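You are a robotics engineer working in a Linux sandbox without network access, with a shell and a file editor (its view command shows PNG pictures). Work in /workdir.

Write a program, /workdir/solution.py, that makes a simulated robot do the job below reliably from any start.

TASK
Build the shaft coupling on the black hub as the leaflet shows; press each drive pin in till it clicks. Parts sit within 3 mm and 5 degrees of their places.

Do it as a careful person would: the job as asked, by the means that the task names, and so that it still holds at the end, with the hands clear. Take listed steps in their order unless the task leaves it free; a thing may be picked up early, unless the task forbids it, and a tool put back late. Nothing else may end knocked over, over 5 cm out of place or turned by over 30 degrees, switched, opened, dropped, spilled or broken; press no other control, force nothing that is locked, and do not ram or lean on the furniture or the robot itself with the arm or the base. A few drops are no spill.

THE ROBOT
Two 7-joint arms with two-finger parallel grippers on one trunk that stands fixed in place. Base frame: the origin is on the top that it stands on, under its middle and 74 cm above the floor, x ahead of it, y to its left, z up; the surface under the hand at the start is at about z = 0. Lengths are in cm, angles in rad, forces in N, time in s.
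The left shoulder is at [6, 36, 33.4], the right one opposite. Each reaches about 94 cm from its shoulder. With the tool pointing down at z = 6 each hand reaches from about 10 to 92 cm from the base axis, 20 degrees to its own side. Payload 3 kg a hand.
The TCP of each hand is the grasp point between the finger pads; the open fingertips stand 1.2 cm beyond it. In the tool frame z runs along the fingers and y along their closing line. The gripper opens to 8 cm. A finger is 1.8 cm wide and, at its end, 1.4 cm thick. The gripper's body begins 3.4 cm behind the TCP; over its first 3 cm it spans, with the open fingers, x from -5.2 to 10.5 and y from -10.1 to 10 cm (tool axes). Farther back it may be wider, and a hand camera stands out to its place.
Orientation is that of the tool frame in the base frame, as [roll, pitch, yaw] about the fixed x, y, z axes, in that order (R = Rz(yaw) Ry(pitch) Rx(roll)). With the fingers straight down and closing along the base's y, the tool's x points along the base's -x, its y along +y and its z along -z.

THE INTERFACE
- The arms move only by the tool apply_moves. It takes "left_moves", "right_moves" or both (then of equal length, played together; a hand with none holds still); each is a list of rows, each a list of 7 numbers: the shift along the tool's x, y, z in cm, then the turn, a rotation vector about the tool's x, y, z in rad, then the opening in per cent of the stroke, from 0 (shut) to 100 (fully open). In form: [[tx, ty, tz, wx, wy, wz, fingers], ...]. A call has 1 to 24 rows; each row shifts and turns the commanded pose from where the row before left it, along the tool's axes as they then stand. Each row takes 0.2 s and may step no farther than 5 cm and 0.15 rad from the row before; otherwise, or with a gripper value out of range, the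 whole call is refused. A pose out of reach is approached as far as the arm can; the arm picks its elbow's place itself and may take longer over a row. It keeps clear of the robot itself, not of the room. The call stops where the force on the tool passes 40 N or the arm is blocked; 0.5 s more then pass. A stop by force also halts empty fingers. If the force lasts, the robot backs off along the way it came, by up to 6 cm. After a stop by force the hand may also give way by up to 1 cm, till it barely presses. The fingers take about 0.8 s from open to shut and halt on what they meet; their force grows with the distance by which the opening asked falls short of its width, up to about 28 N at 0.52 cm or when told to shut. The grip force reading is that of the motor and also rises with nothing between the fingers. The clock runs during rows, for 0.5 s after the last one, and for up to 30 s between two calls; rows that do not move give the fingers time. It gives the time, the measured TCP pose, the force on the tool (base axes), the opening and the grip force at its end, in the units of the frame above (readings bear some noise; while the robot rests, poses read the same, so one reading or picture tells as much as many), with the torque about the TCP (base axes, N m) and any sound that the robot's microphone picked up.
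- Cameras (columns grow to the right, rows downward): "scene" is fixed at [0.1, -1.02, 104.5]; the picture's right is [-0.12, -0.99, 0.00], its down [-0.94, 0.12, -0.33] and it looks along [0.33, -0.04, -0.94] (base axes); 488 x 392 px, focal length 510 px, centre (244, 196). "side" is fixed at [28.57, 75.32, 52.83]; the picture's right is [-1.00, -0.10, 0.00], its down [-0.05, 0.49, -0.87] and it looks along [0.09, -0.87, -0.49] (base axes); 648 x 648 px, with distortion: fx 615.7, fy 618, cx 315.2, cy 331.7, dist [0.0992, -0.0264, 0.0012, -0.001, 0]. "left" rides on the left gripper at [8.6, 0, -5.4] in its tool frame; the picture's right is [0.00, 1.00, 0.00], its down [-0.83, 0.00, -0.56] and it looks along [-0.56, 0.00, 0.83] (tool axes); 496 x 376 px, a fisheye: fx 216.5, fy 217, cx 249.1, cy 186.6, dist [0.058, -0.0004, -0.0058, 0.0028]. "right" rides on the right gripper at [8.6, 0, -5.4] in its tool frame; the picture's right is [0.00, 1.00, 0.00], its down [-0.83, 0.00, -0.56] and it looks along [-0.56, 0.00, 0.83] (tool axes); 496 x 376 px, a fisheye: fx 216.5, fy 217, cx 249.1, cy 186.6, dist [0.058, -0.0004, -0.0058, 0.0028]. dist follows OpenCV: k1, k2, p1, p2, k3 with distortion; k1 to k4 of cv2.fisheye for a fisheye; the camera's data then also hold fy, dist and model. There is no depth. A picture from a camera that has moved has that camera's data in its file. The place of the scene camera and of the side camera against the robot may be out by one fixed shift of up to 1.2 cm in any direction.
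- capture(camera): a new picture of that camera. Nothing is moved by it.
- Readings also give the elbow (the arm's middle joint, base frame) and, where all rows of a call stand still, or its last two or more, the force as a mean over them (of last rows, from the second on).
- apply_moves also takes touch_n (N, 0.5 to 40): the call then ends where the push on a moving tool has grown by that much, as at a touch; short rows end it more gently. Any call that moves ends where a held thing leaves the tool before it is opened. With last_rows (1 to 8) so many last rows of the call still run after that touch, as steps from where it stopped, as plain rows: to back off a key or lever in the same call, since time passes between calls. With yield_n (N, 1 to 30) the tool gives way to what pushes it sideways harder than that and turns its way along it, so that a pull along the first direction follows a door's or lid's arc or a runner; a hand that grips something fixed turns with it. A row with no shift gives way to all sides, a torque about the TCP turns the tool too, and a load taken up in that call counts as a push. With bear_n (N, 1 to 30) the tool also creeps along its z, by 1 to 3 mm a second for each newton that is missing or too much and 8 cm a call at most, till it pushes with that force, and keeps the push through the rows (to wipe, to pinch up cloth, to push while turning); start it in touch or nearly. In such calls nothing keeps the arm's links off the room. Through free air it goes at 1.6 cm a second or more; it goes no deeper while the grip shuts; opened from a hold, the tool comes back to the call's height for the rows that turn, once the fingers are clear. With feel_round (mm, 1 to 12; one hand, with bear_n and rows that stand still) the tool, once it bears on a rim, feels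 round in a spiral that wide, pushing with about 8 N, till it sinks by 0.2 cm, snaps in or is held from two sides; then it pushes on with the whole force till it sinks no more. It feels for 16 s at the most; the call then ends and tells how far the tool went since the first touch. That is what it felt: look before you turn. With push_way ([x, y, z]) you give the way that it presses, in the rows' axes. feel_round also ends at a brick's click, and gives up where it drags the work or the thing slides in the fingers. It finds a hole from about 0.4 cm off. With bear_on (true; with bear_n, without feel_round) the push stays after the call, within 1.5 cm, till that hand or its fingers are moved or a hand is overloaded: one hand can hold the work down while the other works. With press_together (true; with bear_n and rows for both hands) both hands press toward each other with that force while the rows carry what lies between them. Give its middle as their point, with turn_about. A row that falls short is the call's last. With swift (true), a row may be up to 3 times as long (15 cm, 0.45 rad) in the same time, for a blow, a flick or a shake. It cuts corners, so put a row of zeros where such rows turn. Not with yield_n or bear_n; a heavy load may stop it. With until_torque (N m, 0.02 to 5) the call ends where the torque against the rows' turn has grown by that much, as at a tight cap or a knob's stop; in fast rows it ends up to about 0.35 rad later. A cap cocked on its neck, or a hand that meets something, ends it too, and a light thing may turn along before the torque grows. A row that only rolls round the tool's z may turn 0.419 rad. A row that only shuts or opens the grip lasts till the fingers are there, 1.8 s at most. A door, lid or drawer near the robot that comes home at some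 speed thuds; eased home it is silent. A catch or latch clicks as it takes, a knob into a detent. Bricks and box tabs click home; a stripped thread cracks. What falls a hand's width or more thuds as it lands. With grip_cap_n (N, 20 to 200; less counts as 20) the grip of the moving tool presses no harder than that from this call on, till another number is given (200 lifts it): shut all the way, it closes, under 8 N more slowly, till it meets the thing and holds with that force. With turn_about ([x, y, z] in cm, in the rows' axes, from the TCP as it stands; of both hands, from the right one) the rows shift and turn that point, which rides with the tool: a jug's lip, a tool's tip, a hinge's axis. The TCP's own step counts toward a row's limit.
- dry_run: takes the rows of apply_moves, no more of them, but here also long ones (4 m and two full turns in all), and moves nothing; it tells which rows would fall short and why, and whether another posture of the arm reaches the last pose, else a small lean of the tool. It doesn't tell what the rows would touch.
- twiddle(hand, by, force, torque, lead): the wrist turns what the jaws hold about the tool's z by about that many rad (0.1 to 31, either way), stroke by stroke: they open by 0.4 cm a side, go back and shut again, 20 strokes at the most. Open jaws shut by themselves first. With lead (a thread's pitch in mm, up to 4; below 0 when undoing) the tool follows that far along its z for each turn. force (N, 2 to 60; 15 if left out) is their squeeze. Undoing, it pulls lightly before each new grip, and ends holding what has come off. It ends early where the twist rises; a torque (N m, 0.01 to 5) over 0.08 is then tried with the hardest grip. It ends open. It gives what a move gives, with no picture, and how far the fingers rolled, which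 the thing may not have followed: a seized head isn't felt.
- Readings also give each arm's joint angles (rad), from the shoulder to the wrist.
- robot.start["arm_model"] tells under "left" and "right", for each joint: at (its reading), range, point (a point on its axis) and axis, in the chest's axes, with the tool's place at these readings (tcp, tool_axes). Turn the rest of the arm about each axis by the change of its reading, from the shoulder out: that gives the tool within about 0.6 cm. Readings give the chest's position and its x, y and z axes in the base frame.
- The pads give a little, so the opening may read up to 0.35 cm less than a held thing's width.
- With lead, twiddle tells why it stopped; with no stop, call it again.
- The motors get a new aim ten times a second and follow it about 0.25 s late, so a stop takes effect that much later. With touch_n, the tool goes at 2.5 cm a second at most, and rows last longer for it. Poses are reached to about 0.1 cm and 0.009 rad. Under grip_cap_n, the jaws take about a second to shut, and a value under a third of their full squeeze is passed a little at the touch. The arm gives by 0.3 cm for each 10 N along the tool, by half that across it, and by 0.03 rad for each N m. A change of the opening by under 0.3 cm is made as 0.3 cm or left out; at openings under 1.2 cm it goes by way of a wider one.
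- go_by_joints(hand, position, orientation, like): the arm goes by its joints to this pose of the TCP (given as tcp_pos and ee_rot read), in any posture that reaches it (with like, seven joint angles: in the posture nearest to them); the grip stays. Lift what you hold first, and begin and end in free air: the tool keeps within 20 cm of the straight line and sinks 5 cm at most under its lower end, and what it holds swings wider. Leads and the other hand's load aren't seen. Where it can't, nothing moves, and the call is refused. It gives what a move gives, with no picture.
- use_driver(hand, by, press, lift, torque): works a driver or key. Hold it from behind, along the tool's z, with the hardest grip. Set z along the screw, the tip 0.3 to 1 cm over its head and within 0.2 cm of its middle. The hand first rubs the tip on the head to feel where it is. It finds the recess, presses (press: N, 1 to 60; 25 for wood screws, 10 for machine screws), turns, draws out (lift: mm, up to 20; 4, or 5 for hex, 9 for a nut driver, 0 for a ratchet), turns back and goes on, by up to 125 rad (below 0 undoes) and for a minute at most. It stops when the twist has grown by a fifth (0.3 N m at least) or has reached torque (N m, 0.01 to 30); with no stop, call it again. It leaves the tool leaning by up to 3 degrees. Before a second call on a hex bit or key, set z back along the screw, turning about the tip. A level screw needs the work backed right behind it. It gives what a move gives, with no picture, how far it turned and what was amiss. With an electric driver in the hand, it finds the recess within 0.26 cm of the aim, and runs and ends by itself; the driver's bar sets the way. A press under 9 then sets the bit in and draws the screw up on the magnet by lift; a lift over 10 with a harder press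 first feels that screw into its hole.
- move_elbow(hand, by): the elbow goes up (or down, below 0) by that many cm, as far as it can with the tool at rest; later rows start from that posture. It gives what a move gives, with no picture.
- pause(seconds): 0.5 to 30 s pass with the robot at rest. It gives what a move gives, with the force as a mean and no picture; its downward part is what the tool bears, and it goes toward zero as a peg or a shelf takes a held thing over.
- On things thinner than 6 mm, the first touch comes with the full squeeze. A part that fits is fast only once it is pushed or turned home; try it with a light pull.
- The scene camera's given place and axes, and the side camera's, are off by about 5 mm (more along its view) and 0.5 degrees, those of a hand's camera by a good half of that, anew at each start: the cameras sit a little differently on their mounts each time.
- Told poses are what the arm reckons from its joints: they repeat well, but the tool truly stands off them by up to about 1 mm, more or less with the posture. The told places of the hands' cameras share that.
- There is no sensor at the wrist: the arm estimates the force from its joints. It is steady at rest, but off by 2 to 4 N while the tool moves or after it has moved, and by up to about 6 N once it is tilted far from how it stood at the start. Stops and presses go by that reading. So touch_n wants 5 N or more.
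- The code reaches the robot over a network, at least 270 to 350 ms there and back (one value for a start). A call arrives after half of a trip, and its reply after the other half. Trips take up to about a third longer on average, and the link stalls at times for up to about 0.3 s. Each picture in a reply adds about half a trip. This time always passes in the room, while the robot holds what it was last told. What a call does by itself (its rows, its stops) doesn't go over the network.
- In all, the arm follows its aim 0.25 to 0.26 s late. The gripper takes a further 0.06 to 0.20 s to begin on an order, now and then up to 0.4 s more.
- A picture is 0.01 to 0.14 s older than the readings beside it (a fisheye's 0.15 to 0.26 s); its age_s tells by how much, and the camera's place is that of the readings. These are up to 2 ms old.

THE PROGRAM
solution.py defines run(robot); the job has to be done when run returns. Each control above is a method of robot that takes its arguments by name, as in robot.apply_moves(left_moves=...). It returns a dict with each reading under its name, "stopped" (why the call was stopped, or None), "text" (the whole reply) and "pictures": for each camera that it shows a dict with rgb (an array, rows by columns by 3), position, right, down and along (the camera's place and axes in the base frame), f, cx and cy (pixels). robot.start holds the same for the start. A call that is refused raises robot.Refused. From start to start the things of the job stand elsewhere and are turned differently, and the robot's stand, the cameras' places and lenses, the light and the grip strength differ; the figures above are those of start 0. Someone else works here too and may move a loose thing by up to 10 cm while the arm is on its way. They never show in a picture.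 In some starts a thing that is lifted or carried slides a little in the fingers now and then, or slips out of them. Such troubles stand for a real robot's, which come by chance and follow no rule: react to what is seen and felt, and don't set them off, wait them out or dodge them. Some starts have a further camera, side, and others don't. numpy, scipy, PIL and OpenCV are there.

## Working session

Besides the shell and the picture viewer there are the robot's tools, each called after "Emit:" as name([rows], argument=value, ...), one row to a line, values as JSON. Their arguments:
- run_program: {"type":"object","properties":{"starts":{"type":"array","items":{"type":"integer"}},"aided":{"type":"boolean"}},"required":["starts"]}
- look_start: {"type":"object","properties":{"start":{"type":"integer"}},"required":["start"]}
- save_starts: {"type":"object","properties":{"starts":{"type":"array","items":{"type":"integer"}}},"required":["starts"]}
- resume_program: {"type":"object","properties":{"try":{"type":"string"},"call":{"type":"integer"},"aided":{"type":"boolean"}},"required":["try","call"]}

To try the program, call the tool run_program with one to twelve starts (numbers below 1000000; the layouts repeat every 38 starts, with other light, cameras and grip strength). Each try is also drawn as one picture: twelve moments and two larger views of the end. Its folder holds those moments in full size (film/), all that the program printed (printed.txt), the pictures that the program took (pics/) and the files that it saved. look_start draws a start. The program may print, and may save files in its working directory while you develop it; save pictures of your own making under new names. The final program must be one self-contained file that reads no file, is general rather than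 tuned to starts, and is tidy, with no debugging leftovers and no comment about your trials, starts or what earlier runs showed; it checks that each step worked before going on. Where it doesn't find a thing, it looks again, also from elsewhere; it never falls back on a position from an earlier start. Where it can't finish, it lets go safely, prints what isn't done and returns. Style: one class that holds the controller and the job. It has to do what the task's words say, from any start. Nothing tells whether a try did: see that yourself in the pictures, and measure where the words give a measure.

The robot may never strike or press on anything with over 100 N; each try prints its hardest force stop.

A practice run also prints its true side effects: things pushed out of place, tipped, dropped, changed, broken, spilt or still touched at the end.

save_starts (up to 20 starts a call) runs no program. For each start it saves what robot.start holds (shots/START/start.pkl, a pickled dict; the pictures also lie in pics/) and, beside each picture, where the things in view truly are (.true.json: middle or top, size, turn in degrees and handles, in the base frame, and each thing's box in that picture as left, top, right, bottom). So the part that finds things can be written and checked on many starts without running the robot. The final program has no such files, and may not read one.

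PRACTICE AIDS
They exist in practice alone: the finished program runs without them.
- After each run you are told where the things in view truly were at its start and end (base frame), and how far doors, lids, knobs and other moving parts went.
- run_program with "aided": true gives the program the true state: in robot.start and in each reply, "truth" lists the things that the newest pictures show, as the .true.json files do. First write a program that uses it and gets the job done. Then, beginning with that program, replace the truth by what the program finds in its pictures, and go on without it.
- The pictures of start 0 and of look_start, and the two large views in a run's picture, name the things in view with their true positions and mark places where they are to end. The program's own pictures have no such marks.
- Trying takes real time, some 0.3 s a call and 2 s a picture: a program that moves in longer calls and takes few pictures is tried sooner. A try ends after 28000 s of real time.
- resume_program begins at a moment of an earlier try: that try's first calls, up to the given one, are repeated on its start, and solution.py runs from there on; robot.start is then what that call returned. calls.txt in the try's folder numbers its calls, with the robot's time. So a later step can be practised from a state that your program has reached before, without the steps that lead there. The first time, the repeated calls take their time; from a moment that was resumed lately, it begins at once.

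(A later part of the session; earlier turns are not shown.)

```bash
cd /workdir && cat src/e_plan.py src/f_x_stray.py src/d_survey.py
```

```text
    # ------------------------------------------------------------------ planning

    @staticmethod
    def grasp_pose(part, grasp):
        """Where the tool holds a lying part. A grasp's turn and offset count from the part's own axes."""
        return at(part.xy) + turn_z(part.yaw) @ grasp.offset, downward(part.yaw + grasp.turn, grasp.tilt)

    def grasp_costs(self, hand, part, grasps, blocks=None):
        """The costs of grasps that share one opening and one need for room."""
        positions, axes = map(np.array, zip(*(self.grasp_pose(part, grasp) for grasp in grasps)))
        return self.costs(hand, positions, axes, finger_balls(grasps[0].opening), blocks or self.obstacles(part),
                          room=grasps[0].room)

    @staticmethod
    def holds_on(kind, effort):
        """The ways to hold a lying part, as (width, [(turn, slide along the tool's x)]).

        Those of effort 0 suit the part's way to its place; those of more effort only serve to lay it elsewhere."""
        shape = PARTS[kind]
        slides = [(0.0,), (0.0, -0.55, 0.55), (0.0, -0.55, 0.55, -0.85, 0.85)][effort]
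        if kind != "pin":
            return [(shape.width, list(product(AZIMUTHS if effort < 2 else np.r_[AZIMUTHS, AZIMUTHS + 0.13], slides)))]
        if effort == 0:
            return [(shape.width, [(0.0, 0.4)])]
        skews = (0.0,) if effort < 2 else (0.0, -0.15, 0.15, -0.3, 0.3)
        return [(shape.width, [(turn + skew, x * np.cos(turn)) for turn in (0, np.pi) for skew in skews[:3]
                               for x in (-2.3, -1.6, -0.6, 0.5)]),
                (2 * PIN_THIN, [(0.0, 2.0), (np.pi, -2.0)]),
                (shape.height, list(product([turn + skew for turn in (-np.pi / 2, np.pi / 2) for skew in skews], slides[:5])))]

    def best_grasp(self, hand, part, effort=0, blocks=None):
        """The best grasp by a hand, or None."""
        best = None
        for tilt, (width, holds), play in product(TILTS if effort else TILTS[:1], self.holds_on(part.kind, effort), (1.5, 0.7)):
            least = max(4 * tilt, -9 * tilt) + 1.5 * (play < 1) + 2 * (width == PIN.height)
            height = max(least_height(tilt), 0 if part.kind == "pin" else PARTS[part.kind].grip)
            grasps = [Record(hand=hand, turn=turn, tilt=tilt, width=width, opening=width + play, room=0.5 if effort < 2 else 0.15,
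                             offset=at(slide * heading(turn), height), cost=least + 0.5 * effort ** 2 * abs(slide))
                      for turn, slide in holds if slide * tilt < 0.15]
            if grasps and least < (best.cost if best else np.inf):
                for grasp, cost in zip(grasps, self.grasp_costs(hand, part, grasps, blocks)):
                    grasp.cost += cost
                    if grasp.cost < (best.cost if best else np.inf):
                        best = grasp
        return best

    def best_seat(self, hand, kind, index, azimuths=AZIMUTHS, hub=None):
        """The cost and the azimuth of the best way for a hand to put a part in its place on the hub."""
        shape, hub = PARTS[kind], hub or self.hub
        before = STEPS[:STEPS.index((kind, index))]
        stacks = [[k for k, i in before if i == site != index] for site in range(CENTRE + 1)]
        azimuths = hub.yaw + azimuths
        positions = np.tile(at(self.site(index, hub), shape.seat + shape.grip), (len(azimuths), 1))
        blocks = self.fixtures() + self.stack_blocks(stacks, hub) + self.part_blocks(hub)[1:] * (index != CENTRE)
        costs = self.costs(hand, positions, downward(azimuths), finger_balls(shape.width + 0.6), blocks)
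        if index != CENTRE:
            costs += 0.3 * np.cos(azimuths - hub.yaw - index * SIXTH) + 0.3
        return costs.min(), azimuths[costs.argmin()]

    def direct_grasp(self, part, seat_costs):
        """The best grasp from which the part can go straight to its place, or None."""
        options = []
        for hand in OTHER:
            seat_cost = seat_costs[OTHER[hand] if part.kind == "pin" else hand]
            grasp = self.best_grasp(hand, part) if np.isfinite(seat_cost) else None
            if grasp:
                options.append((grasp.cost + seat_cost + 0.7 * self.arms[hand].parked, hand, grasp))
        return min(options)[2] if options else None

    def any_grasp(self, part, blocks=None, efforts=(1, 2)):
        for effort in efforts:
            grasps = [grasp for grasp in (self.best_grasp(hand, part, effort, blocks) for hand in OTHER) if grasp]
            if grasps:
                return min(grasps, key=lambda grasp: grasp.cost)
        return None

    def blockers(self, part):
        """The loose parts that keep the hands from a part."""
        grasp = self.any_grasp(part, self.fixtures() + self.hub_blocks())
        return [other for other in self.parts if grasp and other is not part
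                and np.isinf(self.grasp_costs(grasp.hand, part, [grasp], self.part_blocks(other))[0])]

    @staticmethod
    def span(part):
        """How far a lying part reaches from its middle."""
        return PIN.height / 2 if part.kind == "pin" else PARTS[part.kind].radius

    def free_spots(self, part, keep_out=()):
        """Places where a part could lie with room around it, the best first."""
        spots = np.array(list(product(np.arange(16, 60, 2.0), np.arange(-40, 41, 2.0))))
        balls = np.c_[spots, np.full(len(spots), 0.5), np.full(len(spots), self.span(part))][:, None]
        wide = [block(self.hub.xy, 5, 11), *keep_out, self.leaflet + np.array([-5] + [0] * 8)]
        room = gaps(balls, self.obstacles(part) + wide) * self.on_table(spots, 12)
        merit = np.minimum(room, 4.5) - 0.08 * np.hypot(spots[:, 0] - 38, spots[:, 1])
        return [spots[k] for k in np.argsort(-merit) if room[k] > 1.5]

    def hub_place(self):
        """The nearest place for the hub at which the hands have room to work on all of it."""
        def workable(xy, spare):
            hub = changed(self.hub, xy=xy)
            return (np.hypot(*xy) > 21 + spare and all(apart(arm.shoulder, xy) > 29 + spare for arm in self.arms.values())
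                    and all(any(self.best_seat(hand, kind, index, hub=hub)[0] < 5.5 - spare for hand in OTHER)
                            for kind, index in STEPS if kind in ("collar", "cover")))

        if workable(self.hub.xy, 0):
            return self.hub.xy
        for distance, way in product(np.arange(2, 18, 1.0), (0, -0.5, 0.5, -1.0, 1.0, -1.5, 1.5)):
            path = np.linspace(self.hub.xy, self.hub.xy + distance * heading(way)[:2], 6)
            if gaps(np.c_[path[2:], np.tile([1, PARTS["hub"].radius], (4, 1))], self.fixtures()) > 1 and workable(path[-1], 1):
                return path[-1]
        return self.hub.xy

    # ------------------------------------------------------------------ strays

    def unexplained(self, view, kind):
        """The view without the known things that have the colour of a kind of part."""
        alike = [other for other in COLOUR if COLOUR[other] == COLOUR[kind]]
        blocks = self.stack_blocks([[other for other in stack if other in alike] for stack in self.stacks])
        blocks += [b for part in self.parts if part.kind in alike for b in self.part_blocks(part)]
        if COLOUR[kind] == "pale":
            blocks += [block(self.site(index), FACE, 0.9, bottom=FACE) for index in HOLES]
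            blocks += [block(self.hub.xy, SPIGOT_TOP, PARTS["hub"].width / 2, bottom=FACE), *self.rack[1:]]
        return masked(view, *(hull(b, 0.25) for b in blocks))

    def odd_spots(self, view, kind):
        """Small patches of a kind's colour in a view that neither a known part nor the surroundings account for."""
        cell, level = 0.25, 2.5
        points, seen = top_view(self.unexplained(view, kind), self.table, level, cell, view.position[2])
        mask, r = getattr(seen, COLOUR[kind]), np.hypot(*stencil(cell, 5.5))
        score = share(mask, r < PARTS[kind].radius) - 3 * share(mask, (r > 4) & (r < 5.5))
        spots = []
        for i, j, _ in peaks(score, 0.3, 4 / cell):
            foot = points[i, j] + (points[i, j] - view.position) * level / (view.position[2] - level)
            ray = np.insert(np.linspace(foot, view.position, 40), 3, 0.0, -1)
            if self.on_table(foot[:2], 2) and gaps(ray, self.uprights()) > 1.5:
                spots.append(points[i, j])
        return spots

    def look_round(self, point):
        """Pictures of a point from above and from as many sides as the arms allow."""
        views = [self.look_at(OTHER, point, 18, 0.4, aim=0.3)]
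        for turn in (0, 2.1, -2.1):
            with suppress(RuntimeError):
                views.append(self.look_at(OTHER, point, 18, 0.0, azimuth_of(views[0].tool[1]) + turn, 0.4))
        for view in views:
            self.note(view)
        return views

    def locate(self, kind, near, views):
        """The stray where the lines of sight to an odd patch meet; None unless that is a likely place for one."""
        cell, stray = 0.2, Record(kind=kind)
        sideways = np.arange(-6, 6, cell)
        points = at(near) + np.stack(np.meshgrid(sideways, sideways, np.arange(cell / 2, 9, cell), indexing="ij"), -1)
        votes = np.mean([getattr(colours(self.unexplained(view, kind), points.reshape(len(points), -1, 3)), COLOUR[kind])
                         for view in views], 0).reshape(points.shape[:3])
        balls = np.insert(points[..., None, :], 3, 0.0, -1)
        free = (gaps(balls, self.rack + self.part_blocks(self.hub)) > 0) & (gaps(balls, self.uprights()) > 1)
        solid = (votes > 0.7) & free & self.on_table(points[..., :2], 1)
        density = gaussian_filter(solid * votes, 0.5 / cell, mode="constant")
        if density.max() < 0.22:
            return None
        middle = points.reshape(-1, 3)[density.argmax()]
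        body = points[solid & (np.linalg.norm(points - middle, axis=-1) < 2 * self.span(stray) + 0.4)]
        x, y, z = body.mean(0) - 0.3 * UP
        spread, ways = np.linalg.eigh(np.cov(body[:, :2].T))
        long = spread[1] > 2.5 * spread[0]
        reach = PIN.height if kind == "pin" and not long else self.span(stray) + 0.5  # of a standing pin, the top shows
        rests = gaps(np.array([[x, y, z, reach]]), self.obstacles()[len(self.uprights()):] + [TOP]) < 0
        self.robot.note("LOCATE", kind, near.round(1), round(density.max(), 2), len(body), np.round([x, y, z], 2), rests, self.robot.fitted(kind, body.mean(0)))
        return changed(stray, xy=np.array([x, y]), z=z, yaw=np.arctan2(ways[1, 1], ways[0, 1]), long=long) if rests else None

    def stray_grasp(self, stray):
        """The best way to grip a part that lies anyhow, such that the jaws cannot close on a fitted one instead."""
        width, best = PARTS[stray.kind].width, None
        turns = np.array([0, 0.25, -0.25] if stray.kind == "pin" and stray.long else np.pi / 2 + AZIMUTHS[:12])
        blocks = self.obstacles() + [TOP]
        as_wide = [[kind for kind in stack if PARTS[kind].width > width - 0.6] for stack in self.stacks[:CENTRE]]
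        fitted = self.stack_blocks(as_wide) + self.part_blocks(self.hub)[1:]
        for depth, play, tilt, hand in product((0.9, 0.65, 0.4, 0.15), (1.8, 0.9), (0.0, 0.3, -0.3, 0.6), OTHER):
            least = 4 * (0.9 - depth) + 1.5 * (play < 1) + 4 * abs(tilt)
            if best and best.cost < least:
                continue
            height = least_height(tilt) + max(stray.z - depth - 0.17, 0)
            grasps = [Record(hand=hand, turn=turn, tilt=tilt, width=width, opening=width + play, room=0.3,
                             offset=at((stray.z - height) * np.tan(tilt) * heading(turn), height),
                             cost=least + (stray.z < 1.8) * 6 * abs(wrap(turn - turns[0], np.pi)))
                      for turn in np.r_[turns, turns + np.pi]]
            for grasp, cost in zip(grasps, self.grasp_costs(hand, stray, grasps, blocks)):
                grasp.cost += cost
                between = placed(finger_balls(0.0), *self.grasp_pose(stray, grasp))
                if grasp.cost < (best.cost if best else np.inf) and gaps(between, fitted) > 0:
                    best = grasp
        return best

    def lay_right(self, stray, grasp):
        """Moves a stray to a free spot and sets it down aslant, from where any part falls the right way up."""
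        hand = grasp.hand
        position, axes = self.grasp_pose(stray, grasp)
        self.travel(hand, position - 5.5 * axes[:, 2], axes)
        self.arms[hand].opening = grasp.opening
        self.lower(hand, position, 1.5, force=6.0, may_fall_short=True)
        among_pins = apart(stray.xy, self.hub.xy) < PARTS["hub"].radius
        self.set_fingers(hand, grasp.width - 0.6 if among_pins else 0, rest=3)
        if not self.holds(hand):
            self.arms[hand].bad_poses.append((position, axes))
            raise RuntimeError(f"the {hand} hand has not got hold of the stray {stray.kind}")
        tilt = min(grasp.tilt + 0.85, max(TILTS))
        base = at(stray.xy, stray.z - PARTS[stray.kind].height / 2) - self.pose(hand)[0]
        self.arms[hand].load = Record(kind=stray.kind, base=axes.T @ base, axes=axes.T,
                                      grasp=changed(grasp, turn=0.0, tilt=tilt, offset=least_height(tilt) * UP))
        self.lost = None
        self.withdraw(hand, position[2] + 7)
        self.put_down(hand)

    def drag(self, part, top):
        """Draws a part that cannot be gripped into the open, under the shut fingertips."""
        radius, blocks = PARTS[part.kind].radius, self.obstacles(part)
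        paths = at(part.xy, top) + np.linspace(0, DRAG, 7)[:, None] * heading(AZIMUTHS)[:, None]
        hindrance = np.minimum(gaps(np.insert(paths[:, 1:, None], 3, 0.0, -1), blocks) - radius, 0.3).sum(1)
        ends = np.insert(paths[:, -1:] * [1, 1, 0], 3, radius, -1)
        merit = 3 * hindrance + np.minimum(gaps(ends, blocks), 5) - 9 * ~self.on_table(ends[:, 0, :2], 8)
        fingers = finger_balls(0.0)
        for way, tilt, ahead in product(heading(AZIMUTHS[np.argsort(-merit)[:3]]), (0.0, 0.5, 0.8, 0.95), (0.0, 0.5, 1.0, 1.7)):
            if ahead > radius + (0.6 if tilt == 0 else -0.1):
                continue
            axes = downward(AZIMUTHS, tilt)
            touching = at(part.xy, top) + ahead * way - axes @ [-0.9 * (tilt > 0), 0, TIP]
            options = []
            for hand in OTHER:
                costs = sum(self.costs(hand, touching + 0.05 * UP + run * way, axes, fingers, blocks, approach, 0.15)
                            for run, approach in ((0, 6.0), (DRAG / 3, 0), (2 * DRAG / 3, 0), (DRAG, 0)))
                options.append((costs.min(), hand, touching[costs.argmin()], axes[costs.argmin()]))
            cost, hand, position, axes = min(options, key=lambda option: option[0])
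            if np.isfinite(cost):
                self.robot.note("DRAG", part.kind, part.xy.round(2), round(top, 2), way.round(2), tilt, ahead, hand)
                self.travel(hand, position - 5.5 * axes[:, 2], axes)
                self.set_fingers(hand, 0)
                self.lower(hand, position, 1.5, force=5.0, may_fall_short=True)
                if not self.reading["stopped"]:
                    self.move(hand, position - 0.6 * UP, step=0.1, touch_n=5.0, may_fall_short=True)
                self.move(hand, self.pose(hand)[0] - 0.15 * UP, may_fall_short=True)
                self.move(hand, self.arms[hand].aim[0] + DRAG * way, step=0.3, touch_n=15.0, may_fall_short=True)
                self.withdraw(hand)
                part.xy = part.xy + DRAG * way[:2]
                self.count_as_lost(part)
                return
        raise RuntimeError(f"no hand can get at the {part.kind}")

    def rescue(self, kind, views):
        """One try at getting a stray that shows in the views onto the open table; tells whether there was one."""
        tried = []
        for spot in chain.from_iterable(self.odd_spots(view, kind) for view in views):
            if not self.missing(kind) or any(apart(spot, other) < 4 for other in tried):
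                continue
            tried.append(spot)
            stray = self.locate(kind, spot, self.look_round(spot))
            if stray and self.missing(kind):
                self.lost = stray
                grasp = self.stray_grasp(stray)
                if grasp:
                    self.lay_right(stray, grasp)
                elif gaps(np.r_[stray.xy, stray.z, 0][None], self.cover_blocks()) < 0:
                    self.set_aside(self.loose("cover"))
                else:
                    self.drag(stray, stray.z + min(PARTS[kind].radius, PARTS[kind].height / 2))
                return True
        return False

    def find_lost(self):
        """One try at finding a lost part near its last place or on the hub, and at putting it right."""
        kind = self.lost.kind
        views = self.sweep([self.lost.xy, self.hub.xy], 28, lambda: not self.missing(kind))
        if not self.rescue(kind, views):
            self.lost = None

    # ------------------------------------------------------------------ the lie of the table

    def sweep(self, spots, height, enough=lambda: False):
        views = []
        for spot in spots:
            try:
                views.append(self.look_at(OTHER, at(spot), height, tilt=0.55, aim=0.55))
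            except RuntimeError:
                continue
            if self.hub:
                self.note(views[-1])
            if enough():
                break
        return views

    def survey(self):
        """Finds the hub, the fixtures and the parts, and calibrates both cameras on the hub."""
        for hand in OTHER:
            self.withdraw(hand, 40)
        views = self.sweep(SURVEY, 40)
        if len(views) < len(SURVEY) - 2:
            raise RuntimeError("the hands cannot look over the whole table")
        self.find_fixtures(views)
        self.find_hub(views)
        for view in views:
            self.note(view)
        for hand in OTHER:
            self.calibrate(hand)
        self.parts = self.loose("cover")
        views = [corrected(view, self.arms[view.hand].lens_fix) for view in views]
        self.find_fixtures(views)
        for view in views:
            self.note(view)
        return True

    def find_fixtures(self, views):
        """The table is the green; the rack is the wood on it; the leaflet is the large patch that hides it."""
        cell = 0.25
        grids = [[top_view(view, [(-20, -85), (90, 85)], z, cell) for view in views] for z in (0, RACK_TOP)]
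        points = grids[0][0][0][..., :2]
        green = np.any([seen.table for _, seen in grids[0]], 0)
        top = largest_patch(green, 7)
        rows, columns = (top.sum(k) > 0.25 * top.sum(k).max() for k in (1, 0))
        self.table = points[rows][:, columns][[0, -1], [0, -1]]
        inside = self.on_table(points, 4)
        wood = np.sum([seen.wood for _, seen in grids[1]], 0) > 0.5 * np.sum([seen.shown for _, seen in grids[1]], 0)
        rack = largest_patch(wood & inside & (points[..., 0] < 50), 3)
        if rack.sum() * cell ** 2 > 30:
            centre, sides, angle = cv2.minAreaRect(points[rack].astype(np.float32))
            near = [view for view in views if apart(view.position, centre) < 35]
            x, _ = fit_edges(lambda x: [(v, *box_outline(v, x[:2], x[2], x[3:], RACK_TOP), "wood") for v in near or views],
                             [*centre, np.radians(angle + 90 * (sides[0] > sides[1])), *(np.sort(sides) / 2 - 0.3)],
                             [0.5, 0.5, 0.1, 0.5, 0.5], (8, 5, 3, 2))
            lugs = x[:2] + np.outer([-1, 1], (x[4] + 0.9) * heading(x[2] + np.pi / 2)[:2])
            self.rack = [block(x[:2], RACK_TOP, half=x[3:] - 0.15, yaw=x[2]),
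                         *(block(lug, 0.8, half=(0.9, 1.0), yaw=x[2]) for lug in lugs)]
        covered = inside & ~green & (points[..., 0] > 44)
        for view in views:
            for cover in self.spot_discs(view, "cover"):
                covered &= np.linalg.norm(points - cover.xy, axis=-1) > PARTS["cover"].radius + 0.5
        leaflet = largest_patch(covered, 25)
        if leaflet.sum() * cell ** 2 > 100:
            (front, right), left = points[leaflet].min(0), points[leaflet][:, 1].max()
            self.leaflet = block((front + 19.5, (left + right) / 2), LEAFLET_TOP, half=(20, (left - right) / 2 + 0.5),
                                 lean=LEAFLET_LEAN)

    def find_hub(self, views):
        """Takes the hub from the view that shows it best; looks again from other places if none does."""
        for spots in ([], SURVEY, SEARCH):
            views = views + self.sweep(spots, 36)
            found = [self.measure([view], hub) for view in views for hub in self.spot_discs(view, "hub")]
            found = [hub for hub in found if hub.fit > 0.35]
            if found:
                hub = min(found, key=lambda hub: hub.range)
                self.hub = changed(hub, yaw=self.hub.yaw + wrap(hub.yaw - self.hub.yaw, SIXTH)) if self.hub else hub
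                return
        raise RuntimeError("the black hub is nowhere to be seen")

    def look_at_hub(self, hand, azimuth=None, distance=15, tilt=0.0, aim=0.22):
        """Measures the hub afresh with one hand's camera, and follows it if it has been moved."""
        for _ in range(4):
            view = self.look_at([hand], at(self.hub.xy, FACE), distance, tilt, azimuth, aim)
            guesses = [self.hub] + [changed(hub, yaw=self.hub.yaw + wrap(hub.yaw - self.hub.yaw, SIXTH))
                                    for hub in self.spot_discs(view, "hub") if apart(hub.xy, self.hub.xy) > 0.3]
            hub = max((self.measure([view], guess) for guess in guesses), key=lambda hub: hub.fit)
            if hub.fit < 0.4:
                self.find_hub([self.look_at([hand], at(self.hub.xy), 36, 0.55, aim=0.55)])
                continue
            moved, self.hub = apart(hub.xy, self.hub.xy), hub
            if moved < 1.0:
                return view
        raise RuntimeError("the black hub cannot be made out")

    def calibrate(self, hand):
        """Finds how the camera truly sits on its hand, from pictures of the hub from several sides."""
        for _ in range(3):
            views = [self.look_at_hub(hand, distance=24, tilt=0.5, aim=0.5)]
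            first, places = azimuth_of(views[0].tool[1]), []
            for turn, distance in ((1.4, 16), (0, 14), (-1.4, 16)):
                views.append(self.look_at_hub(hand, first + turn, distance))
                places.append(self.hub.xy)
            x, fit = fit_edges(lambda x: [o for v in views for o in self.part_outlines(corrected(v, x[4:]), "hub", x[:2], *x[2:4])],
                               [*np.mean(places, 0), self.hub.yaw, 0, *self.arms[hand].lens_fix],
                               [0.5, 0.5, 0.1, 0.03, 0.3, 0.3, 0.3, 0.005, 0.005, 0.005], (16, 12, 8, 5, 3, 2, 2))
            if fit > 0.7:
                self.arms[hand].lens_fix = x[4:]
                self.hub = changed(self.hub, xy=x[:2], yaw=x[2], rise=x[3])
                return
        raise RuntimeError(f"the {hand} camera cannot be calibrated")
```

```bash
cd /workdir && cat src/a_vision.py src/c_see.py
```

```text
def corrected(view, fix):
    """The view with its camera shifted and turned by a small correction in the camera's own axes."""
    position, axes = view.told
    return changed(view, position=position + axes @ fix[:3], axes=axes @ Rotation.from_rotvec(fix[3:]).as_matrix())


def project(view, points):
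    local = (points - view.position) @ view.axes
    off_axis = np.hypot(local[..., 0], local[..., 1]) + 1e-9
    angle = np.arctan2(off_axis, local[..., 2])
    radius = angle * np.polyval([*view.dist[::-1], 1], np.minimum(angle, 1.5) ** 2)
    return local[..., :2] * (radius / off_axis)[..., None] * view.focal + view.centre


def masked(view, *shapes):
    """The view with what the shapes (sets of points) hide blanked out."""
    hidden = np.zeros(view.image.shape[:2], np.uint8)
    for points in shapes:
        pixels = project(view, points[:, :3])
        cv2.fillConvexPoly(hidden, cv2.convexHull(pixels.round().astype(np.int32)), 1)
    return changed(view, image=np.where(cv2.dilate(hidden, np.ones((3, 3)))[..., None], np.float32("nan"), view.image))


def sample(view, pixels):
    """Red, green and blue at the pixels, as multiples of the table's; NaN where the view shows nothing."""
    pixels = np.asarray(pixels, np.float32)
    flat = pixels if pixels.ndim == 3 else pixels.reshape(1, -1, 2)
    values = cv2.remap(view.image, flat[..., 0], flat[..., 1], cv2.INTER_LINEAR, borderValue=(np.nan,) * 3)
    return np.moveaxis(values.reshape(pixels.shape[:-1] + (3,)), -1, 0)


def top_view(view, corners, z, cell, within=np.inf):
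    """A rectangle of the level plane at height z, up to so far from the camera: its points and their colours."""
    x, y = (np.arange(max(c - within, low), max(min(c + within, high), c - within + 1, low + 1), cell)
            for c, low, high in zip(view.position, *corners))
    points = np.stack(np.meshgrid(x, y, [z], indexing="ij"), -1)[:, :, 0]
    return points, colours(view, points)


def colours(view, points):
    """Which materials show at the points, from colour ratios against the green top."""
    red, green, blue = sample(view, project(view, points))
    warm, cool, light = np.log(red / green), np.log(blue / green), np.log(green)
    grey = (warm > 0.09) & (warm < 0.36) & (cool > -0.02) & (warm + cool > 0.19)
    return Record(shown=np.isfinite(green), table=(np.abs(warm) < 0.1) & (np.abs(cool) < 0.09) & (light > -2),
                  pale=grey & (light > -0.3), dark=grey & (cool > 0.1) & (light <= -0.3), buffer=warm > 0.75,
                  collar=(warm > 0.12) & (cool < -0.16) & (cool < -0.95 * warm),
                  wood=(warm > 0.25) & (warm < 0.8) & (cool < -0.3 * warm) & (cool > -0.95 * warm))


def stencil(cell, reach):
    steps = np.arange(-np.ceil(reach / cell), np.ceil(reach / cell) + 1) * cell
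    return np.meshgrid(steps, steps, indexing="ij")


def share(mask, shape):
    """At every cell, the share of the stencil's shape that the mask fills."""
    return cv2.filter2D(mask.astype(np.float32), -1, shape.astype(np.float32) / shape.sum(), borderType=cv2.BORDER_CONSTANT)


def peaks(score, least, cells):
    """Cells where the score passes `least` and is the highest within so many cells, best first."""
    score = score.copy()
    while score.max() > least:
        i, j = np.unravel_index(score.argmax(), score.shape)
        yield i, j, float(score[i, j])
        cv2.circle(score, (int(j), int(i)), int(cells), -1.0, -1)


def largest_patch(mask, cells):
    """The largest connected part of a mask that is at least so many cells wide."""
    wide = cv2.morphologyEx(mask.astype(np.uint8), cv2.MORPH_OPEN, np.ones((cells, cells)))
    labels = cv2.connectedComponents(wide)[1]
    return labels == 1 + np.bincount(labels.ravel(), minlength=2)[1:].argmax()


def outline(view, xy, radius, bottom, top, count=32):
    """The silhouette of an upright cylinder: its top rim on the far side, its foot on the near side."""
    points, outward = circle(at(xy), radius, count)
    points[:, 2] = np.where(((points - view.position) * outward).sum(1) > 0, top, bottom)
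    return points, outward


def pin_outline(view, centre, way):
    """The bright part of a lying pin, `way` leading from its thick end to its thin one."""
    stations = np.r_[np.linspace(0.3, PIN_SHANK - 0.3, 7), np.linspace(PIN_SHANK + 0.3, PIN.height - 0.3, 4)]
    spine = centre + 0.12 * UP + np.outer(stations - PIN.height / 2, way)
    radii = np.where(stations < PIN_SHANK, PIN.radius, PIN_THIN)[:, None] * 0.88
    sight = centre - view.position
    across = np.cross(way, sight) / np.linalg.norm(np.cross(way, sight))
    points, outward = [spine + radii * across, spine - radii * across], [across + 0 * spine, -across + 0 * spine]
    angles = np.linspace(-0.7, 0.7, 5)[:, None]
    for sign, radius in ((-1, PIN.radius - 0.1), (1, PIN_THIN - 0.1)):
        end = centre + sign * way * (PIN.height / 2 - 0.05)
        points.append(end + radius * (np.cos(angles) * UP + np.sin(angles) * np.cross(UP, way)))
        outward.append(sign * way + 0 * angles)
    return np.concatenate(points), np.concatenate(outward)


def taper(view, xy, yaw):
    """By how much a lying pin is wider at its rear than at its front."""
    along, across = np.meshgrid(np.linspace(1.0, 1.8, 9), np.linspace(-0.95, 0.95, 20))
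    ends = (at(xy, PIN.radius) + np.stack([side * along, across, 0 * along], -1) @ turn_z(yaw).T for side in (-1, 1))
    rear, front = (np.nan_to_num(ink("grey", *sample(view, project(view, end)))).mean() for end in ends)
    return float(np.clip(1.9 * (rear - front), -0.3, 0.3))


def stands_upright(view, xy):
    """Whether a buffer shows its dark bore on top. The contrast fades with the distance."""
    top = at(xy, PARTS["buffer"].height)
    bore, wall = (sample(view, project(view, circle(top, radius, 16)[0]))[0].mean() for radius in (0.4, 1.0))
    return not bore / wall > 0.45 + np.linalg.norm(view.position - top) / 130


def box_outline(view, xy, yaw, half, top):
    """The silhouette of a box that stands on the table."""
    steps = np.array([-0.8, -0.6, -0.4, 0.4, 0.6, 0.8])
    local = np.array([(s, side, 0) for side in (-1, 1) for s in steps] + [(side, s, 0) for side in (-1, 1) for s in steps])
    points, outward = at(xy) + (local * at(half)) @ turn_z(yaw).T, np.trunc(local) @ turn_z(yaw).T
    points[:, 2] = np.where(((points - view.position) * outward).sum(1) > 0, top, 0)
    return points, outward


def ink(name, red, green, blue):
    """A quantity that is high on a material and low on what surrounds it."""
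    if name == "grey":
        return np.clip(np.log(red * blue / green ** 2) / 0.36, 0, 1)
    if name == "wood":
        return np.clip(np.log(red / green) / 0.45, 0, 1)
    return {"light": green, "shade": -green, "buffer": red - green, "collar": (red + green) / 2 - blue}[name]


def edge_near(view, points, outward, material, reach):
    """Where the ink falls off most steeply near each outline point."""
    pixels = project(view, points)
    ways = project(view, points + 0.02 * outward) - pixels
    ways /= np.linalg.norm(ways, axis=1, keepdims=True)
    steps = np.arange(-reach - 0.75, reach + 0.8, 0.25)
    profile = ink(material, *sample(view, pixels[:, None] + steps[:, None] * ways[:, None]))
    fall = np.nan_to_num(profile[:, :-6] - profile[:, 6:])
    best = fall[:, 1:-1].argmax(1) + 1
    before, peak, after = (fall[np.arange(len(best)), best + k] for k in (-1, 0, 1))
    offset = steps[best + 3] + 0.125 * np.clip((before - after) / np.minimum(before - 2 * peak + after, -1e-6), -1, 1)
    shown = np.isfinite(profile[:, np.abs(steps) < 2.3]).all(1)
    return Record(pixels=pixels + offset[:, None] * ways, ways=ways, shown=shown,
                  found=shown & (peak > 0.15) & (peak >= np.maximum(before, after)))


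def fit_edges(model, guess, spread, reaches=(5, 3, 2, 2)):
    """Fits model(x) -> [(view, points, outward, material)] to the edges in the pictures.

    Returns x and how well it fits, from 0 to 1."""
    x = guess = np.array(guess, float)
    for reach in reaches:
        edges = [edge_near(*outline, reach) for outline in model(x)]

        def misses(x):
            return np.concatenate([((project(view, points) - edge.pixels) * edge.ways).sum(1)[edge.found]
                                   for (view, points, _, _), edge in zip(model(x), edges)])

        def residuals(x):
            miss = misses(x) * 4 / reach
            return np.r_[reach / 4 * np.sign(miss) * np.sqrt(np.log1p(miss ** 2)), 0.3 * (x - guess) / spread]

        x = least_squares(residuals, x, x_scale=spread, max_nfev=12).x
    shown = np.concatenate([edge.shown for edge in edges])
    return x, np.exp(-misses(x) ** 2).sum() / max(shown.sum(), 0.4 * len(shown))

    # ------------------------------------------------------------------ seeing

    def view_of(self, hand, picture):
        """A hand camera's picture with the hand blanked out; `bare` still shows what the hand holds."""
        arm = self.arms[hand]
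        rgb = cv2.GaussianBlur(picture["rgb"].astype(np.float32), (0, 0), 0.6) + 4
        green = (rgb[..., 1] > 1.05 * np.maximum(rgb[..., 0], rgb[..., 2])) & (rgb[..., 1] > 30)
        if green.sum() > 3000:
            arm.table_colour = np.median(rgb[green], 0)
        axes = Rotation.from_matrix(np.transpose([picture[k] for k in ("right", "down", "along")])).as_matrix()
        view = Record(hand=hand, tool=self.pose(hand), told=(np.array(picture["position"], float), axes),
                      dist=np.array(picture["dist"]), image=(rgb / arm.table_colour).astype(np.float32),
                      focal=np.array([picture["f"], picture["fy"]]), centre=np.array([picture["cx"], picture["cy"]]))
        palm = np.array([[x, y, z, 0] for x, z in ((2.6, -3.2), (4, -6)) for y in np.linspace(-11, 11, 7)])
        opening = self.reading[hand + "_width"]
        shapes = palm, finger_balls(opening, [-1]), finger_balls(opening, [1])
        bare = masked(corrected(view, arm.lens_fix), *(placed(shape, *view.tool) for shape in shapes))
        return changed(masked(bare, placed(load_balls(arm.load), *view.tool)) if arm.load else bare, bare=bare)

    def look(self, hand):
        return self.view_of(hand, self.robot.capture(camera=hand)["pictures"][hand])

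    def look_at(self, hands, target, distance, tilt=0.0, azimuth=None, aim=0.22):
        """Takes a picture of a point, as nearly from the wanted pose as the arms allow.

        `aim` is the least angle between the fingers and the line of sight."""
        azimuths = AZIMUTHS + (azimuth or 0.0)
        for more_tilt, farther in ((0, 1), (0, 1.3), (0.3, 1.1), (0.3, 1.5), (0.6, 1.2), (0.6, 1.7), (-0.4, 1.5)):
            axes, angle = downward(azimuths, tilt + more_tilt), max(aim, 0.55 * (tilt + more_tilt))
            positions = target - axes @ (LENS + distance * farther * np.array([-np.sin(angle), 0, np.cos(angle)]))
            options = []
            for hand in hands:
                costs = self.costs(hand, positions, axes, self.tool_balls(hand)[len(BODY):] + [0, 0, 0, 1],
                                   self.obstacles(), approach=0)
                costs += (azimuth is not None) * 8 * np.abs(wrap(AZIMUTHS)) + apart(self.arms[hand].shoulder, target) / 20
                options += [(cost, hand, k) for k, cost in enumerate(costs) if np.isfinite(cost) and positions[k, 2] > 5]
            for _, hand, k in sorted(options)[:3]:
                self.park(OTHER[hand])
                if self.route(hand, positions[k], axes[k]):
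                    self.travel(hand, positions[k], axes[k])
                    return self.look(hand)
        raise RuntimeError(f"no hand can look at {np.round(target)}")

    def spot_discs(self, view, kind):
        """The black hub or the cover in a view, as a list of at most one part."""
        cell = 0.25
        points, seen = top_view(view, self.table, PARTS[kind].height, cell, 1.1 * view.position[2] + 8)
        mask = seen.dark if kind == "hub" else seen.pale
        r = np.hypot(*stencil(cell, 8.6))
        around = (r > 7.5) & (r < 8.5)
        score = (share(mask, ((r > 6.1) & (r < 6.7)) | ((r > 2.4) & (r < 3.1))) - share(mask, around)
                 - (share(seen.table, around) < 0.4))
        for i, j, _ in peaks(score, 0.55, 40):
            angles = np.arange(120) * np.pi / 60
            rings = points[i, j] + np.multiply.outer(BOLT_RADIUS + np.linspace(-0.7, 0.7, 5), heading(angles))
            found = colours(view, rings)
            holes = found.shown & ~(found.dark if kind == "hub" else found.pale)
            sixfold = (holes * np.exp(6j * angles)).mean()
            if abs(sixfold) > 0.06:
                return [Record(kind=kind, xy=points[i, j, :2], yaw=np.angle(sixfold) / 6)]
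        return []

    def spot_parts(self, view):
        """The loose parts that a view shows on the table."""
        cell = 0.125
        points, seen = top_view(view, self.table, 0.8, cell, 1.1 * view.position[2] + 3)
        x, y = stencil(cell, 3.4)
        r = np.hypot(x, y)
        parts = self.spot_discs(view, "cover")
        for kind, mask, margin in (("spacer", seen.pale, 0.5), ("collar", seen.collar, 0.45), ("buffer", seen.buffer, 0.8)):
            ring = PARTS[kind]
            wall = (r > ring.bore + 0.1) & (r < ring.radius - 0.05)
            around = (r > ring.radius + margin) & (r < ring.radius + margin + 0.5)
            score = share(mask, wall) - share(mask, around) - (share(seen.table, around) < 0.4)
            if kind == "spacer":
                score -= share(mask, r < 0.8)
            parts += [Record(kind=kind, xy=points[i, j, :2], yaw=0.0) for i, j, _ in peaks(score, 0.6, 2.2 / cell)]
        scores, yaws = [], np.arange(12) * np.pi / 12
        for yaw in yaws:
            along, across = np.abs(x * np.cos(yaw) + y * np.sin(yaw)), np.abs(y * np.cos(yaw) - x * np.sin(yaw))
            outside = np.maximum(along - PIN.height / 2, across - 0.6)
            scores.append(share(seen.pale, outside < -0.05) - share(seen.pale, (outside > 0.25) & (outside < 0.8)))
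        score = np.max(scores, 0) - (share(seen.table, (r > 2.4) & (r < 3.2)) < 0.4)
        for i, j, _ in peaks(score, 0.6, 1.5 / cell):
            pin = Record(kind="pin", xy=points[i, j, :2], yaw=yaws[np.argmax([s[i, j] for s in scores])])
            spine = points[i, j] + np.outer(np.linspace(-2, 2, 9), heading(pin.yaw))
            beside = [colours(view, spine + side * heading(pin.yaw + np.pi / 2)).pale.mean() for side in (-1.3, 1.3)]
            beyond = colours(view, points[i, j] + np.outer([-3.1, 3.1], heading(pin.yaw))).pale
            taken = any(gaps(np.r_[pin.xy, 0.5, 0][None], self.part_blocks(p)) < 0.4 for p in parts)
            if max(beside) < 0.5 and not beyond.all() and not taken:
                parts.append(pin)
        parts = [p for p in parts if p.kind == "cover" or self.in_sight(view, p)]
        return [p for p in (self.measure([view], p) for p in parts) if p.fit > 0.5]

    def on_table(self, xy, margin):
        return ((xy > self.table[0] + margin) & (xy < self.table[1] - margin)).all(-1)

    def in_sight(self, view, part):
        """Whether a part's place on the table shows in the view, not too slantwise and not hidden."""
        point = at(part.xy, 0.8)
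        sight = view.position - point
        if apart(view.position, point) > 1.25 * sight[2] or not self.on_table(part.xy, 2):
            return False
        ray = point + np.outer(np.arange(0, 1, 0.5 / np.linalg.norm(sight)), sight)
        blocks = self.fixtures() + self.hub_blocks() + self.cover_blocks() * (part.kind != "cover")
        return colours(view, circle(point, 2.0, 12)[0]).shown.all() and gaps(np.c_[ray, np.zeros(len(ray))], blocks) > -0.1

    def note(self, view):
        """Brings the list of loose parts up to date with a view."""
        seen, kept = self.spot_parts(view), []
        for old in self.parts:
            new = self.nearest(seen, old.kind, old.xy, 1.8)
            if new:
                seen = [part for part in seen if part is not new]
                if old.kind == "cover":
                    new.yaw = old.yaw + wrap(new.yaw - old.yaw, SIXTH)
                if new.range < old.range + 8:
                    vars(old).update(vars(new))
            patch = np.concatenate([circle(at(old.xy, 0.6), r * PARTS[old.kind].radius, 12)[0] for r in (0.5, 0.9)])
            bare = self.in_sight(view, old) and colours(view, patch).table.mean() > 0.85
            replaced = any(apart(p.xy, old.xy) < (1.2 if p.kind != old.kind else 2 * PARTS[p.kind].radius - 0.5) for p in seen)
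            if new or not (bare or replaced):
                kept.append(old)
        self.parts = kept + seen
        self.parts = [p for p in self.parts if p.kind == "cover" or gaps(np.r_[p.xy, 1, 0][None], self.cover_blocks()) > 0.2]

    def knows(self, part):
        return any(known is part for known in self.parts)

    def count_as_lost(self, part):
        self.parts, self.lost = [known for known in self.parts if known is not part], part

    def missing(self, kind):
        """Whether a part of a kind is neither fitted nor known to lie on the table."""
        known = [part.kind for part in self.parts] + list(chain(*self.stacks))
        return known.count(kind) < [k for k, _ in STEPS].count(kind)

    @staticmethod
    def nearest(parts, kind, xy, within):
        near = [part for part in parts if part.kind == kind and apart(part.xy, xy) < within]
        return min(near, key=lambda part: apart(part.xy, xy), default=None)

    def part_outlines(self, view, kind, xy, yaw, rise=0.0):
        shape = PARTS[kind]
        if kind == "pin":
            return [(view, *pin_outline(view, at(xy, PIN.radius + rise), heading(yaw)), "grey")]
        if kind == "hub":
            outlines = [(view, *outline(view, xy, 6.66, rise + FACE - 0.4, rise + FACE, 48), "grey")]
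            for index in HOLES:
                outlines += self.stack_outlines(view, self.site(index, Record(xy=xy, yaw=yaw)), self.stacks[index], rise)
            return outlines + self.part_outlines(view, "spacer", xy, 0, rise + FACE)[:len(self.stacks[CENTRE])]
        if kind == "cover":
            outlines = [(view, *outline(view, xy, shape.radius, rise, rise + shape.height, 48), "grey")]
            for index in HOLES:
                centre = at(self.site(index, Record(xy=xy, yaw=yaw)), rise + shape.height)
                outlines.append((view, *circle(centre, COVER_HOLE, 16), "shade"))
            return outlines
        if kind == "buffer":
            return [(view, *outline(view, xy, shape.radius, rise + 0.25, rise + shape.height - 0.25), "buffer")]
        top, material = at(xy, rise + shape.height), "light" if kind == "spacer" else kind
        bore, outward = circle(top, shape.bore + 0.03, 16)
        return [(view, *circle(top, shape.radius - 0.03), material), (view, bore, -outward, material)]

    def stack_outlines(self, view, xy, stack, rise):
        """The edges of one of the hub's holes with what has been fitted there."""
        rim = at(xy, rise + FACE + 0.1)
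        if not stack:
            return [(view, *circle(rim, 0.875, 16), "light"), (view, *circle(rim, 0.553, 16), "shade")]
        top = (view, *circle(at(xy, rise + PIN_TOP - 0.08), PIN.radius - 0.03, 16), "light")
        near_side = heading(np.arctan2(*(view.position - rim)[1::-1]) + np.linspace(-1.6, 1.6, 10))
        if stack[-1] == "buffer":
            return self.part_outlines(view, "buffer", xy, 0, rise + PARTS["buffer"].seat)
        if stack[-1] == "collar":
            collar = PARTS["collar"]
            return [top, (view, at(xy, rise + FACE + collar.height) + (collar.radius - 0.03) * near_side, near_side, "collar")]
        return [top, (view, rim + 0.875 * near_side, near_side, "light")]

    def measure(self, views, part):
        """The part fitted to its edges in the views, and how far it lies off the reckoned height where they tell."""
        fits = []
        large = part.kind in ("hub", "cover")
        for yaw in (part.yaw, part.yaw + np.pi)[:1 + (part.kind == "pin")]:
            x, fit = fit_edges(lambda x: [o for v in views for o in self.part_outlines(v, part.kind, x[:2], *x[2:])],
                               [*part.xy, yaw, 0], [0.5, 0.5, 0.2, 0.15 if len(views) > 1 or large else 0.001],
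                               (7, 4, 2.5, 2) if large else (4, 2.5, 2))
            fits.append((x, fit + (taper(views[0], x[:2], x[2]) if part.kind == "pin" else 0)))
        x, fit = max(fits, key=lambda f: f[1])
        fit *= part.kind != "buffer" or stands_upright(views[0], x[:2])
        return changed(part, xy=x[:2], yaw=x[2], rise=x[3], fit=fit, range=np.linalg.norm(views[0].position - at(x)))

    def measure_load(self, view):
        """How the part in a hand sits against where it is thought to be, in its own axes: shift, turn and fit."""
        load = self.arms[view.hand].load
        base, axes = view.tool[0] + view.tool[1] @ load.base, view.tool[1] @ load.axes
        own = changed(view.bare, position=axes.T @ (view.position - base), axes=axes.T @ view.axes)
        x, fit = fit_edges(lambda x: self.part_outlines(own, load.kind, x[:2], x[3], x[2]), np.zeros(4),
                           [0.1, 0.1, 0.2, 0.03], (8, 5, 3, 2))
        return x[:3], x[3], fit
```

```bash
cd /workdir && cat tr.sh; ls runs/024 | head -20; ./tr.sh 024/*110* "has not got hold of the buffer" 1 12 3 220 2>/dev/null || true; grep -l "has not got hold of the buffer" runs/024*/*/out.txt runs/024*/out.txt 2>/dev/null
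```

```text
#!/bin/bash
# tr.sh run pattern occurrence before after : log lines around a match
n=$(grep -n "$2" runs/$1/out.txt | sed -n ${3:-1}p | cut -d: -f1)
sed -n $((n-${4:-10})),$((n+${5:-0}))p runs/$1/out.txt | sed -e 's/stopped in row \([0-9]*\) ([a-z ]*): the force on the tool changed[^<]*/TOUCH@\1 /' -e 's#persist/##; s#fit/##; s#/move##; s#look_at_hub/look_at#hub#; s#travel/follow#go#; s#set_fingers#f#; s#, #,#g; s/hardest press[^:]*: [0-9]* N//; s/the [a-z]* tool went since the first touch//; s/stopped in row . ([a-z]* hand): it sank[^<]*/SANK /' | grep -v PIC | cut -c1-${6:-170}
runs/024_start110/out.txtls: cannot access 'runs/024': No such file or directory
```

```bash
cd /workdir && ls runs | tail -30; cat ends.py; cat ev.sh
```

```text
022_start34
022_start35
022_start36
022_start37
022_start4
022_start7
023_start47
023_start49
023_start56
023_start69
023_start70
023_start71
023_start72
023_start73
023_start74
023_start75
023_start76
023_start80
024_start100
024_start101
024_start102
024_start103
024_start104
024_start105
024_start106
024_start107
024_start108
024_start109
024_start110
024_start111
import cv2,glob,sys,numpy as np
ims=[]
for d in sorted(glob.glob(f'runs/{sys.argv[1]}_start*')):
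    im=cv2.imread(sorted(glob.glob(d+'/film/*.png'))[-1]); h,w=im.shape[:2]
    r=(im[...,2].astype(int)>1.6*im[...,1])&(im[...,2]>90); k=cv2.blur(r.astype(np.float32),(w//12,w//12))
    g=cv2.blur((im.min(2)>170).astype(np.float32),(w//16,w//16)); gr=cv2.blur(((im[...,1]>im[...,0]*1.08)&(im[...,1]>im[...,2]*1.08)).astype(np.float32),(w//4,w//4))
    y,x=np.unravel_index((k*(g+.05)*(gr>.45)).argmax(),k.shape); s=w//14
    c=cv2.copyMakeBorder(im,s,s,s,s,0)[y:y+2*s,x:x+2*s]
    t=np.hstack([cv2.resize(im,(int(220*w/h),220),interpolation=cv2.INTER_AREA)[:,:274],cv2.resize(c,(220,220),interpolation=cv2.INTER_CUBIC)])
    t=cv2.resize(t,(494,220)); cv2.putText(t,d.split('start')[1],(2,16),0,.6,(0,255,255),2); ims.append(t)
while len(ims)%3: ims.append(0*ims[0])
cv2.imwrite('v/a.png',np.vstack([np.hstack(ims[i:i+3]) for i in range(0,len(ims),3)]))
#!/bin/bash
# ev.sh run : events, repeated lines folded
for r in "$@"; do echo "== $r"; awk '{ if ($1 ~ /^[0-9]+$/) n=$1; if ($0 ~ /^(DROP|LANDED|LOCATE|DRAG|TROUBLE|GAVEUP|SHAKE)/ && $0 !~ /slipped/) print n, $0 }' runs/$r/out.txt | sed -e 's/, /,/g; s/  */ /g; s/\[ /[/g; s/ \]/]/g; s/missing //' | awk '{k=$2$3$4$5$6$7; if (k==p) {c++; next}; if (c) print "   x" c; c=0; p=k; print} END{if (c) print "   x" c}' | cut -c1-${W:-130}; done
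```

```bash
cd /workdir && ./tr.sh 024_start110 "has not got hold of the buffer" 1 10 3 330; echo; grep -h "close_on" runs/024_start1*/out.txt | grep -i "buffer" | head -5; grep -n "close_on" runs/024_start110/out.txt | tail -22 | cut -c1-240
```

```text
     m buffer 2 [47.64 21.43] -0.0 rise -0.14 fit 0.84 
630 1339.2 fetch/pick/grip/lower r [47.67,21.5,2.15] F [-0.8,-1.3,1.1] w 4.12 0.1 
631 1340.4 fetch/pick/grip/lower r [47.67,21.47,1.67] F [-0.6,0.3,0.1] w 4.12 0.0 
632 1341.8 fetch/pick/grip/close_on/f r [47.66,21.46,1.64] F [-0.5,0.3,0.1] w 2.74 0.1 
633 1343.8 fetch/pick/grip/close_on/f r [47.66,21.45,1.62] F [-0.8,0.4,0.4] w 1.88 28.7 stopped in row 2 (right hand): the held thing left the tool; the commanded pose is now the measured one 
634 1345.6 fetch/pick/grip/close_on r [47.67,21.45,1.63] F [-0.8,0.4,0.4] w 1.88 28.7 
635 fetch/pick/grip/close_on/holds PAUSE 0.0 31.3 1.88 27.9
636 fetch/pick/grip/close_on/holds PAUSE 0.0 30.4 1.88 28.3
637 fetch/pick/grip/close_on/holds PAUSE 0.0 30.9 1.88 28.8
638 1351.8 fetch/pick/grip/close_on/release/f r [47.66,21.45,1.62] F [-0.8,0.5,0.4] w 3.56 0.1 
TROUBLE the right hand has not got hold of the buffer
639 1353.4 clear_hands/withdraw r [47.66,21.45,10.47] F [-2.7,0.8,-0.2] w 3.56 0.0 
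640 1354.8 find_lost/sweep/look_at/park/go r [47.69,21.47,16.5] F [-1.0,0.9,-0.5] w 3.56 0.1 [ 0.9  0.7  0.   1.5 -0.   1.  -3. ] 
641 1359.6 find_lost/sweep/look_at/park/go r [37.98,-57.99,44.03] F [-1.7,1.1,-0.6] w 3.56 0.0 [-0.6 -0.5 -0.   2.3 -0.   1.4 -0.1] 

736:610 1303.1 persist/fit/fetch/pick/grip/close_on/move r [40.83, 23.36, 1.61] F [-1.2, -0.9, 0.2] w 2.24 10.4 
764:632 1341.8 persist/fit/fetch/pick/grip/close_on/set_fingers/move r [47.66, 21.46, 1.64] F [-0.5, 0.3, 0.1] w 2.74 0.1 
765:633 1343.8 persist/fit/fetch/pick/grip/close_on/set_fingers/move r [47.66, 21.45, 1.62] F [-0.8, 0.4, 0.4] w 1.88 28.7 stopped in row 2 (right hand): the held thing left the tool; the commanded pose is now the measured one 
766:634 1345.6 persist/fit/fetch/pick/grip/close_on/move r [47.67, 21.45, 1.63] F [-0.8, 0.4, 0.4] w 1.88 28.7 
767:635 persist/fit/fetch/pick/grip/close_on/holds PAUSE 0.0 31.3 1.88 27.9
768:636 persist/fit/fetch/pick/grip/close_on/holds PAUSE 0.0 30.4 1.88 28.3
769:637 persist/fit/fetch/pick/grip/close_on/holds PAUSE 0.0 30.9 1.88 28.8
770:638 1351.8 persist/fit/fetch/pick/grip/close_on/release/set_fingers/move r [47.66, 21.45, 1.62] F [-0.8, 0.5, 0.4] w 3.56 0.1 
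788:653 1382.1 persist/fit/fetch/pick/grip/close_on/set_fingers/move r [47.62, 21.46, 1.63] F [-1.2, 0.3, 0.8] w 2.77 0.0 
789:654 1383.5 persist/fit/fetch/pick/grip/close_on/set_fingers/move r [47.6, 21.5, 1.61] F [-1.3, -0.3, 0.0] w 2.21 9.6 
825:680 1434.9 persist/fit/fetch/pick/grip/close_on/set_fingers/move l [15.19, -6.1, 1.65] F [1.3, 0.5, -2.8] w 2.71 0.0 
826:681 1436.5 persist/fit/fetch/pick/grip/close_on/set_fingers/move l [15.19, -6.1, 1.64] F [1.6, 0.6, -2.8] w 2.24 10.6 
853:702 1473.7 persist/fit/fetch/pick/grip/close_on/set_fingers/move l [16.95, -12.7, 1.63] F [2.6, 1.3, 0.6] w 2.71 0.1 
854:703 1475.2 persist/fit/fetch/pick/grip/close_on/set_fingers/move l [16.95, -12.72, 1.63] F [2.7, 1.4, 0.7] w 1.88 29.2 stopped in row 2 (left hand): the held thing left the tool; the commanded pose is now the measured one 
855:704 1477.0 persist/fit/fetch/pick/grip/close_on/move l [16.95, -12.72, 1.63] F [2.6, 1.3, 0.9] w 1.88 28.8 
856:705 persist/fit/fetch/pick/grip/close_on/holds PAUSE 1.88 28.7 1.88 0.0
857:706 persist/fit/fetch/pick/grip/close_on/holds PAUSE 1.88 29.2 1.88 0.0
858:707 persist/fit/fetch/pick/grip/close_on/holds PAUSE 1.88 28.9 1.88 0.1
859:708 1483.2 persist/fit/fetch/pick/grip/close_on/release/set_fingers/move l [16.95, -12.71, 1.63] F [2.4, 1.4, 0.8] w 3.56 0.2 
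875:721 1511.4 persist/fit/fetch/pick/grip/close_on/set_fingers/move l [17.02, -12.62, 1.67] F [1.2, -2.1, -1.6] w 2.77 0.0 
876:722 1512.8 persist/fit/fetch/pick/grip/close_on/set_fingers/move l [17.02, -12.61, 1.65] F [1.1, -1.9, -1.5] w 2.21 9.5 
904:744 1558.2 persist/fit/fetch/pick/grip/close_on/set_fingers/move r [45.75, -13.06, 3.64] F [-1.6, 1.2, -0.8] w 4.82 39.7 
```

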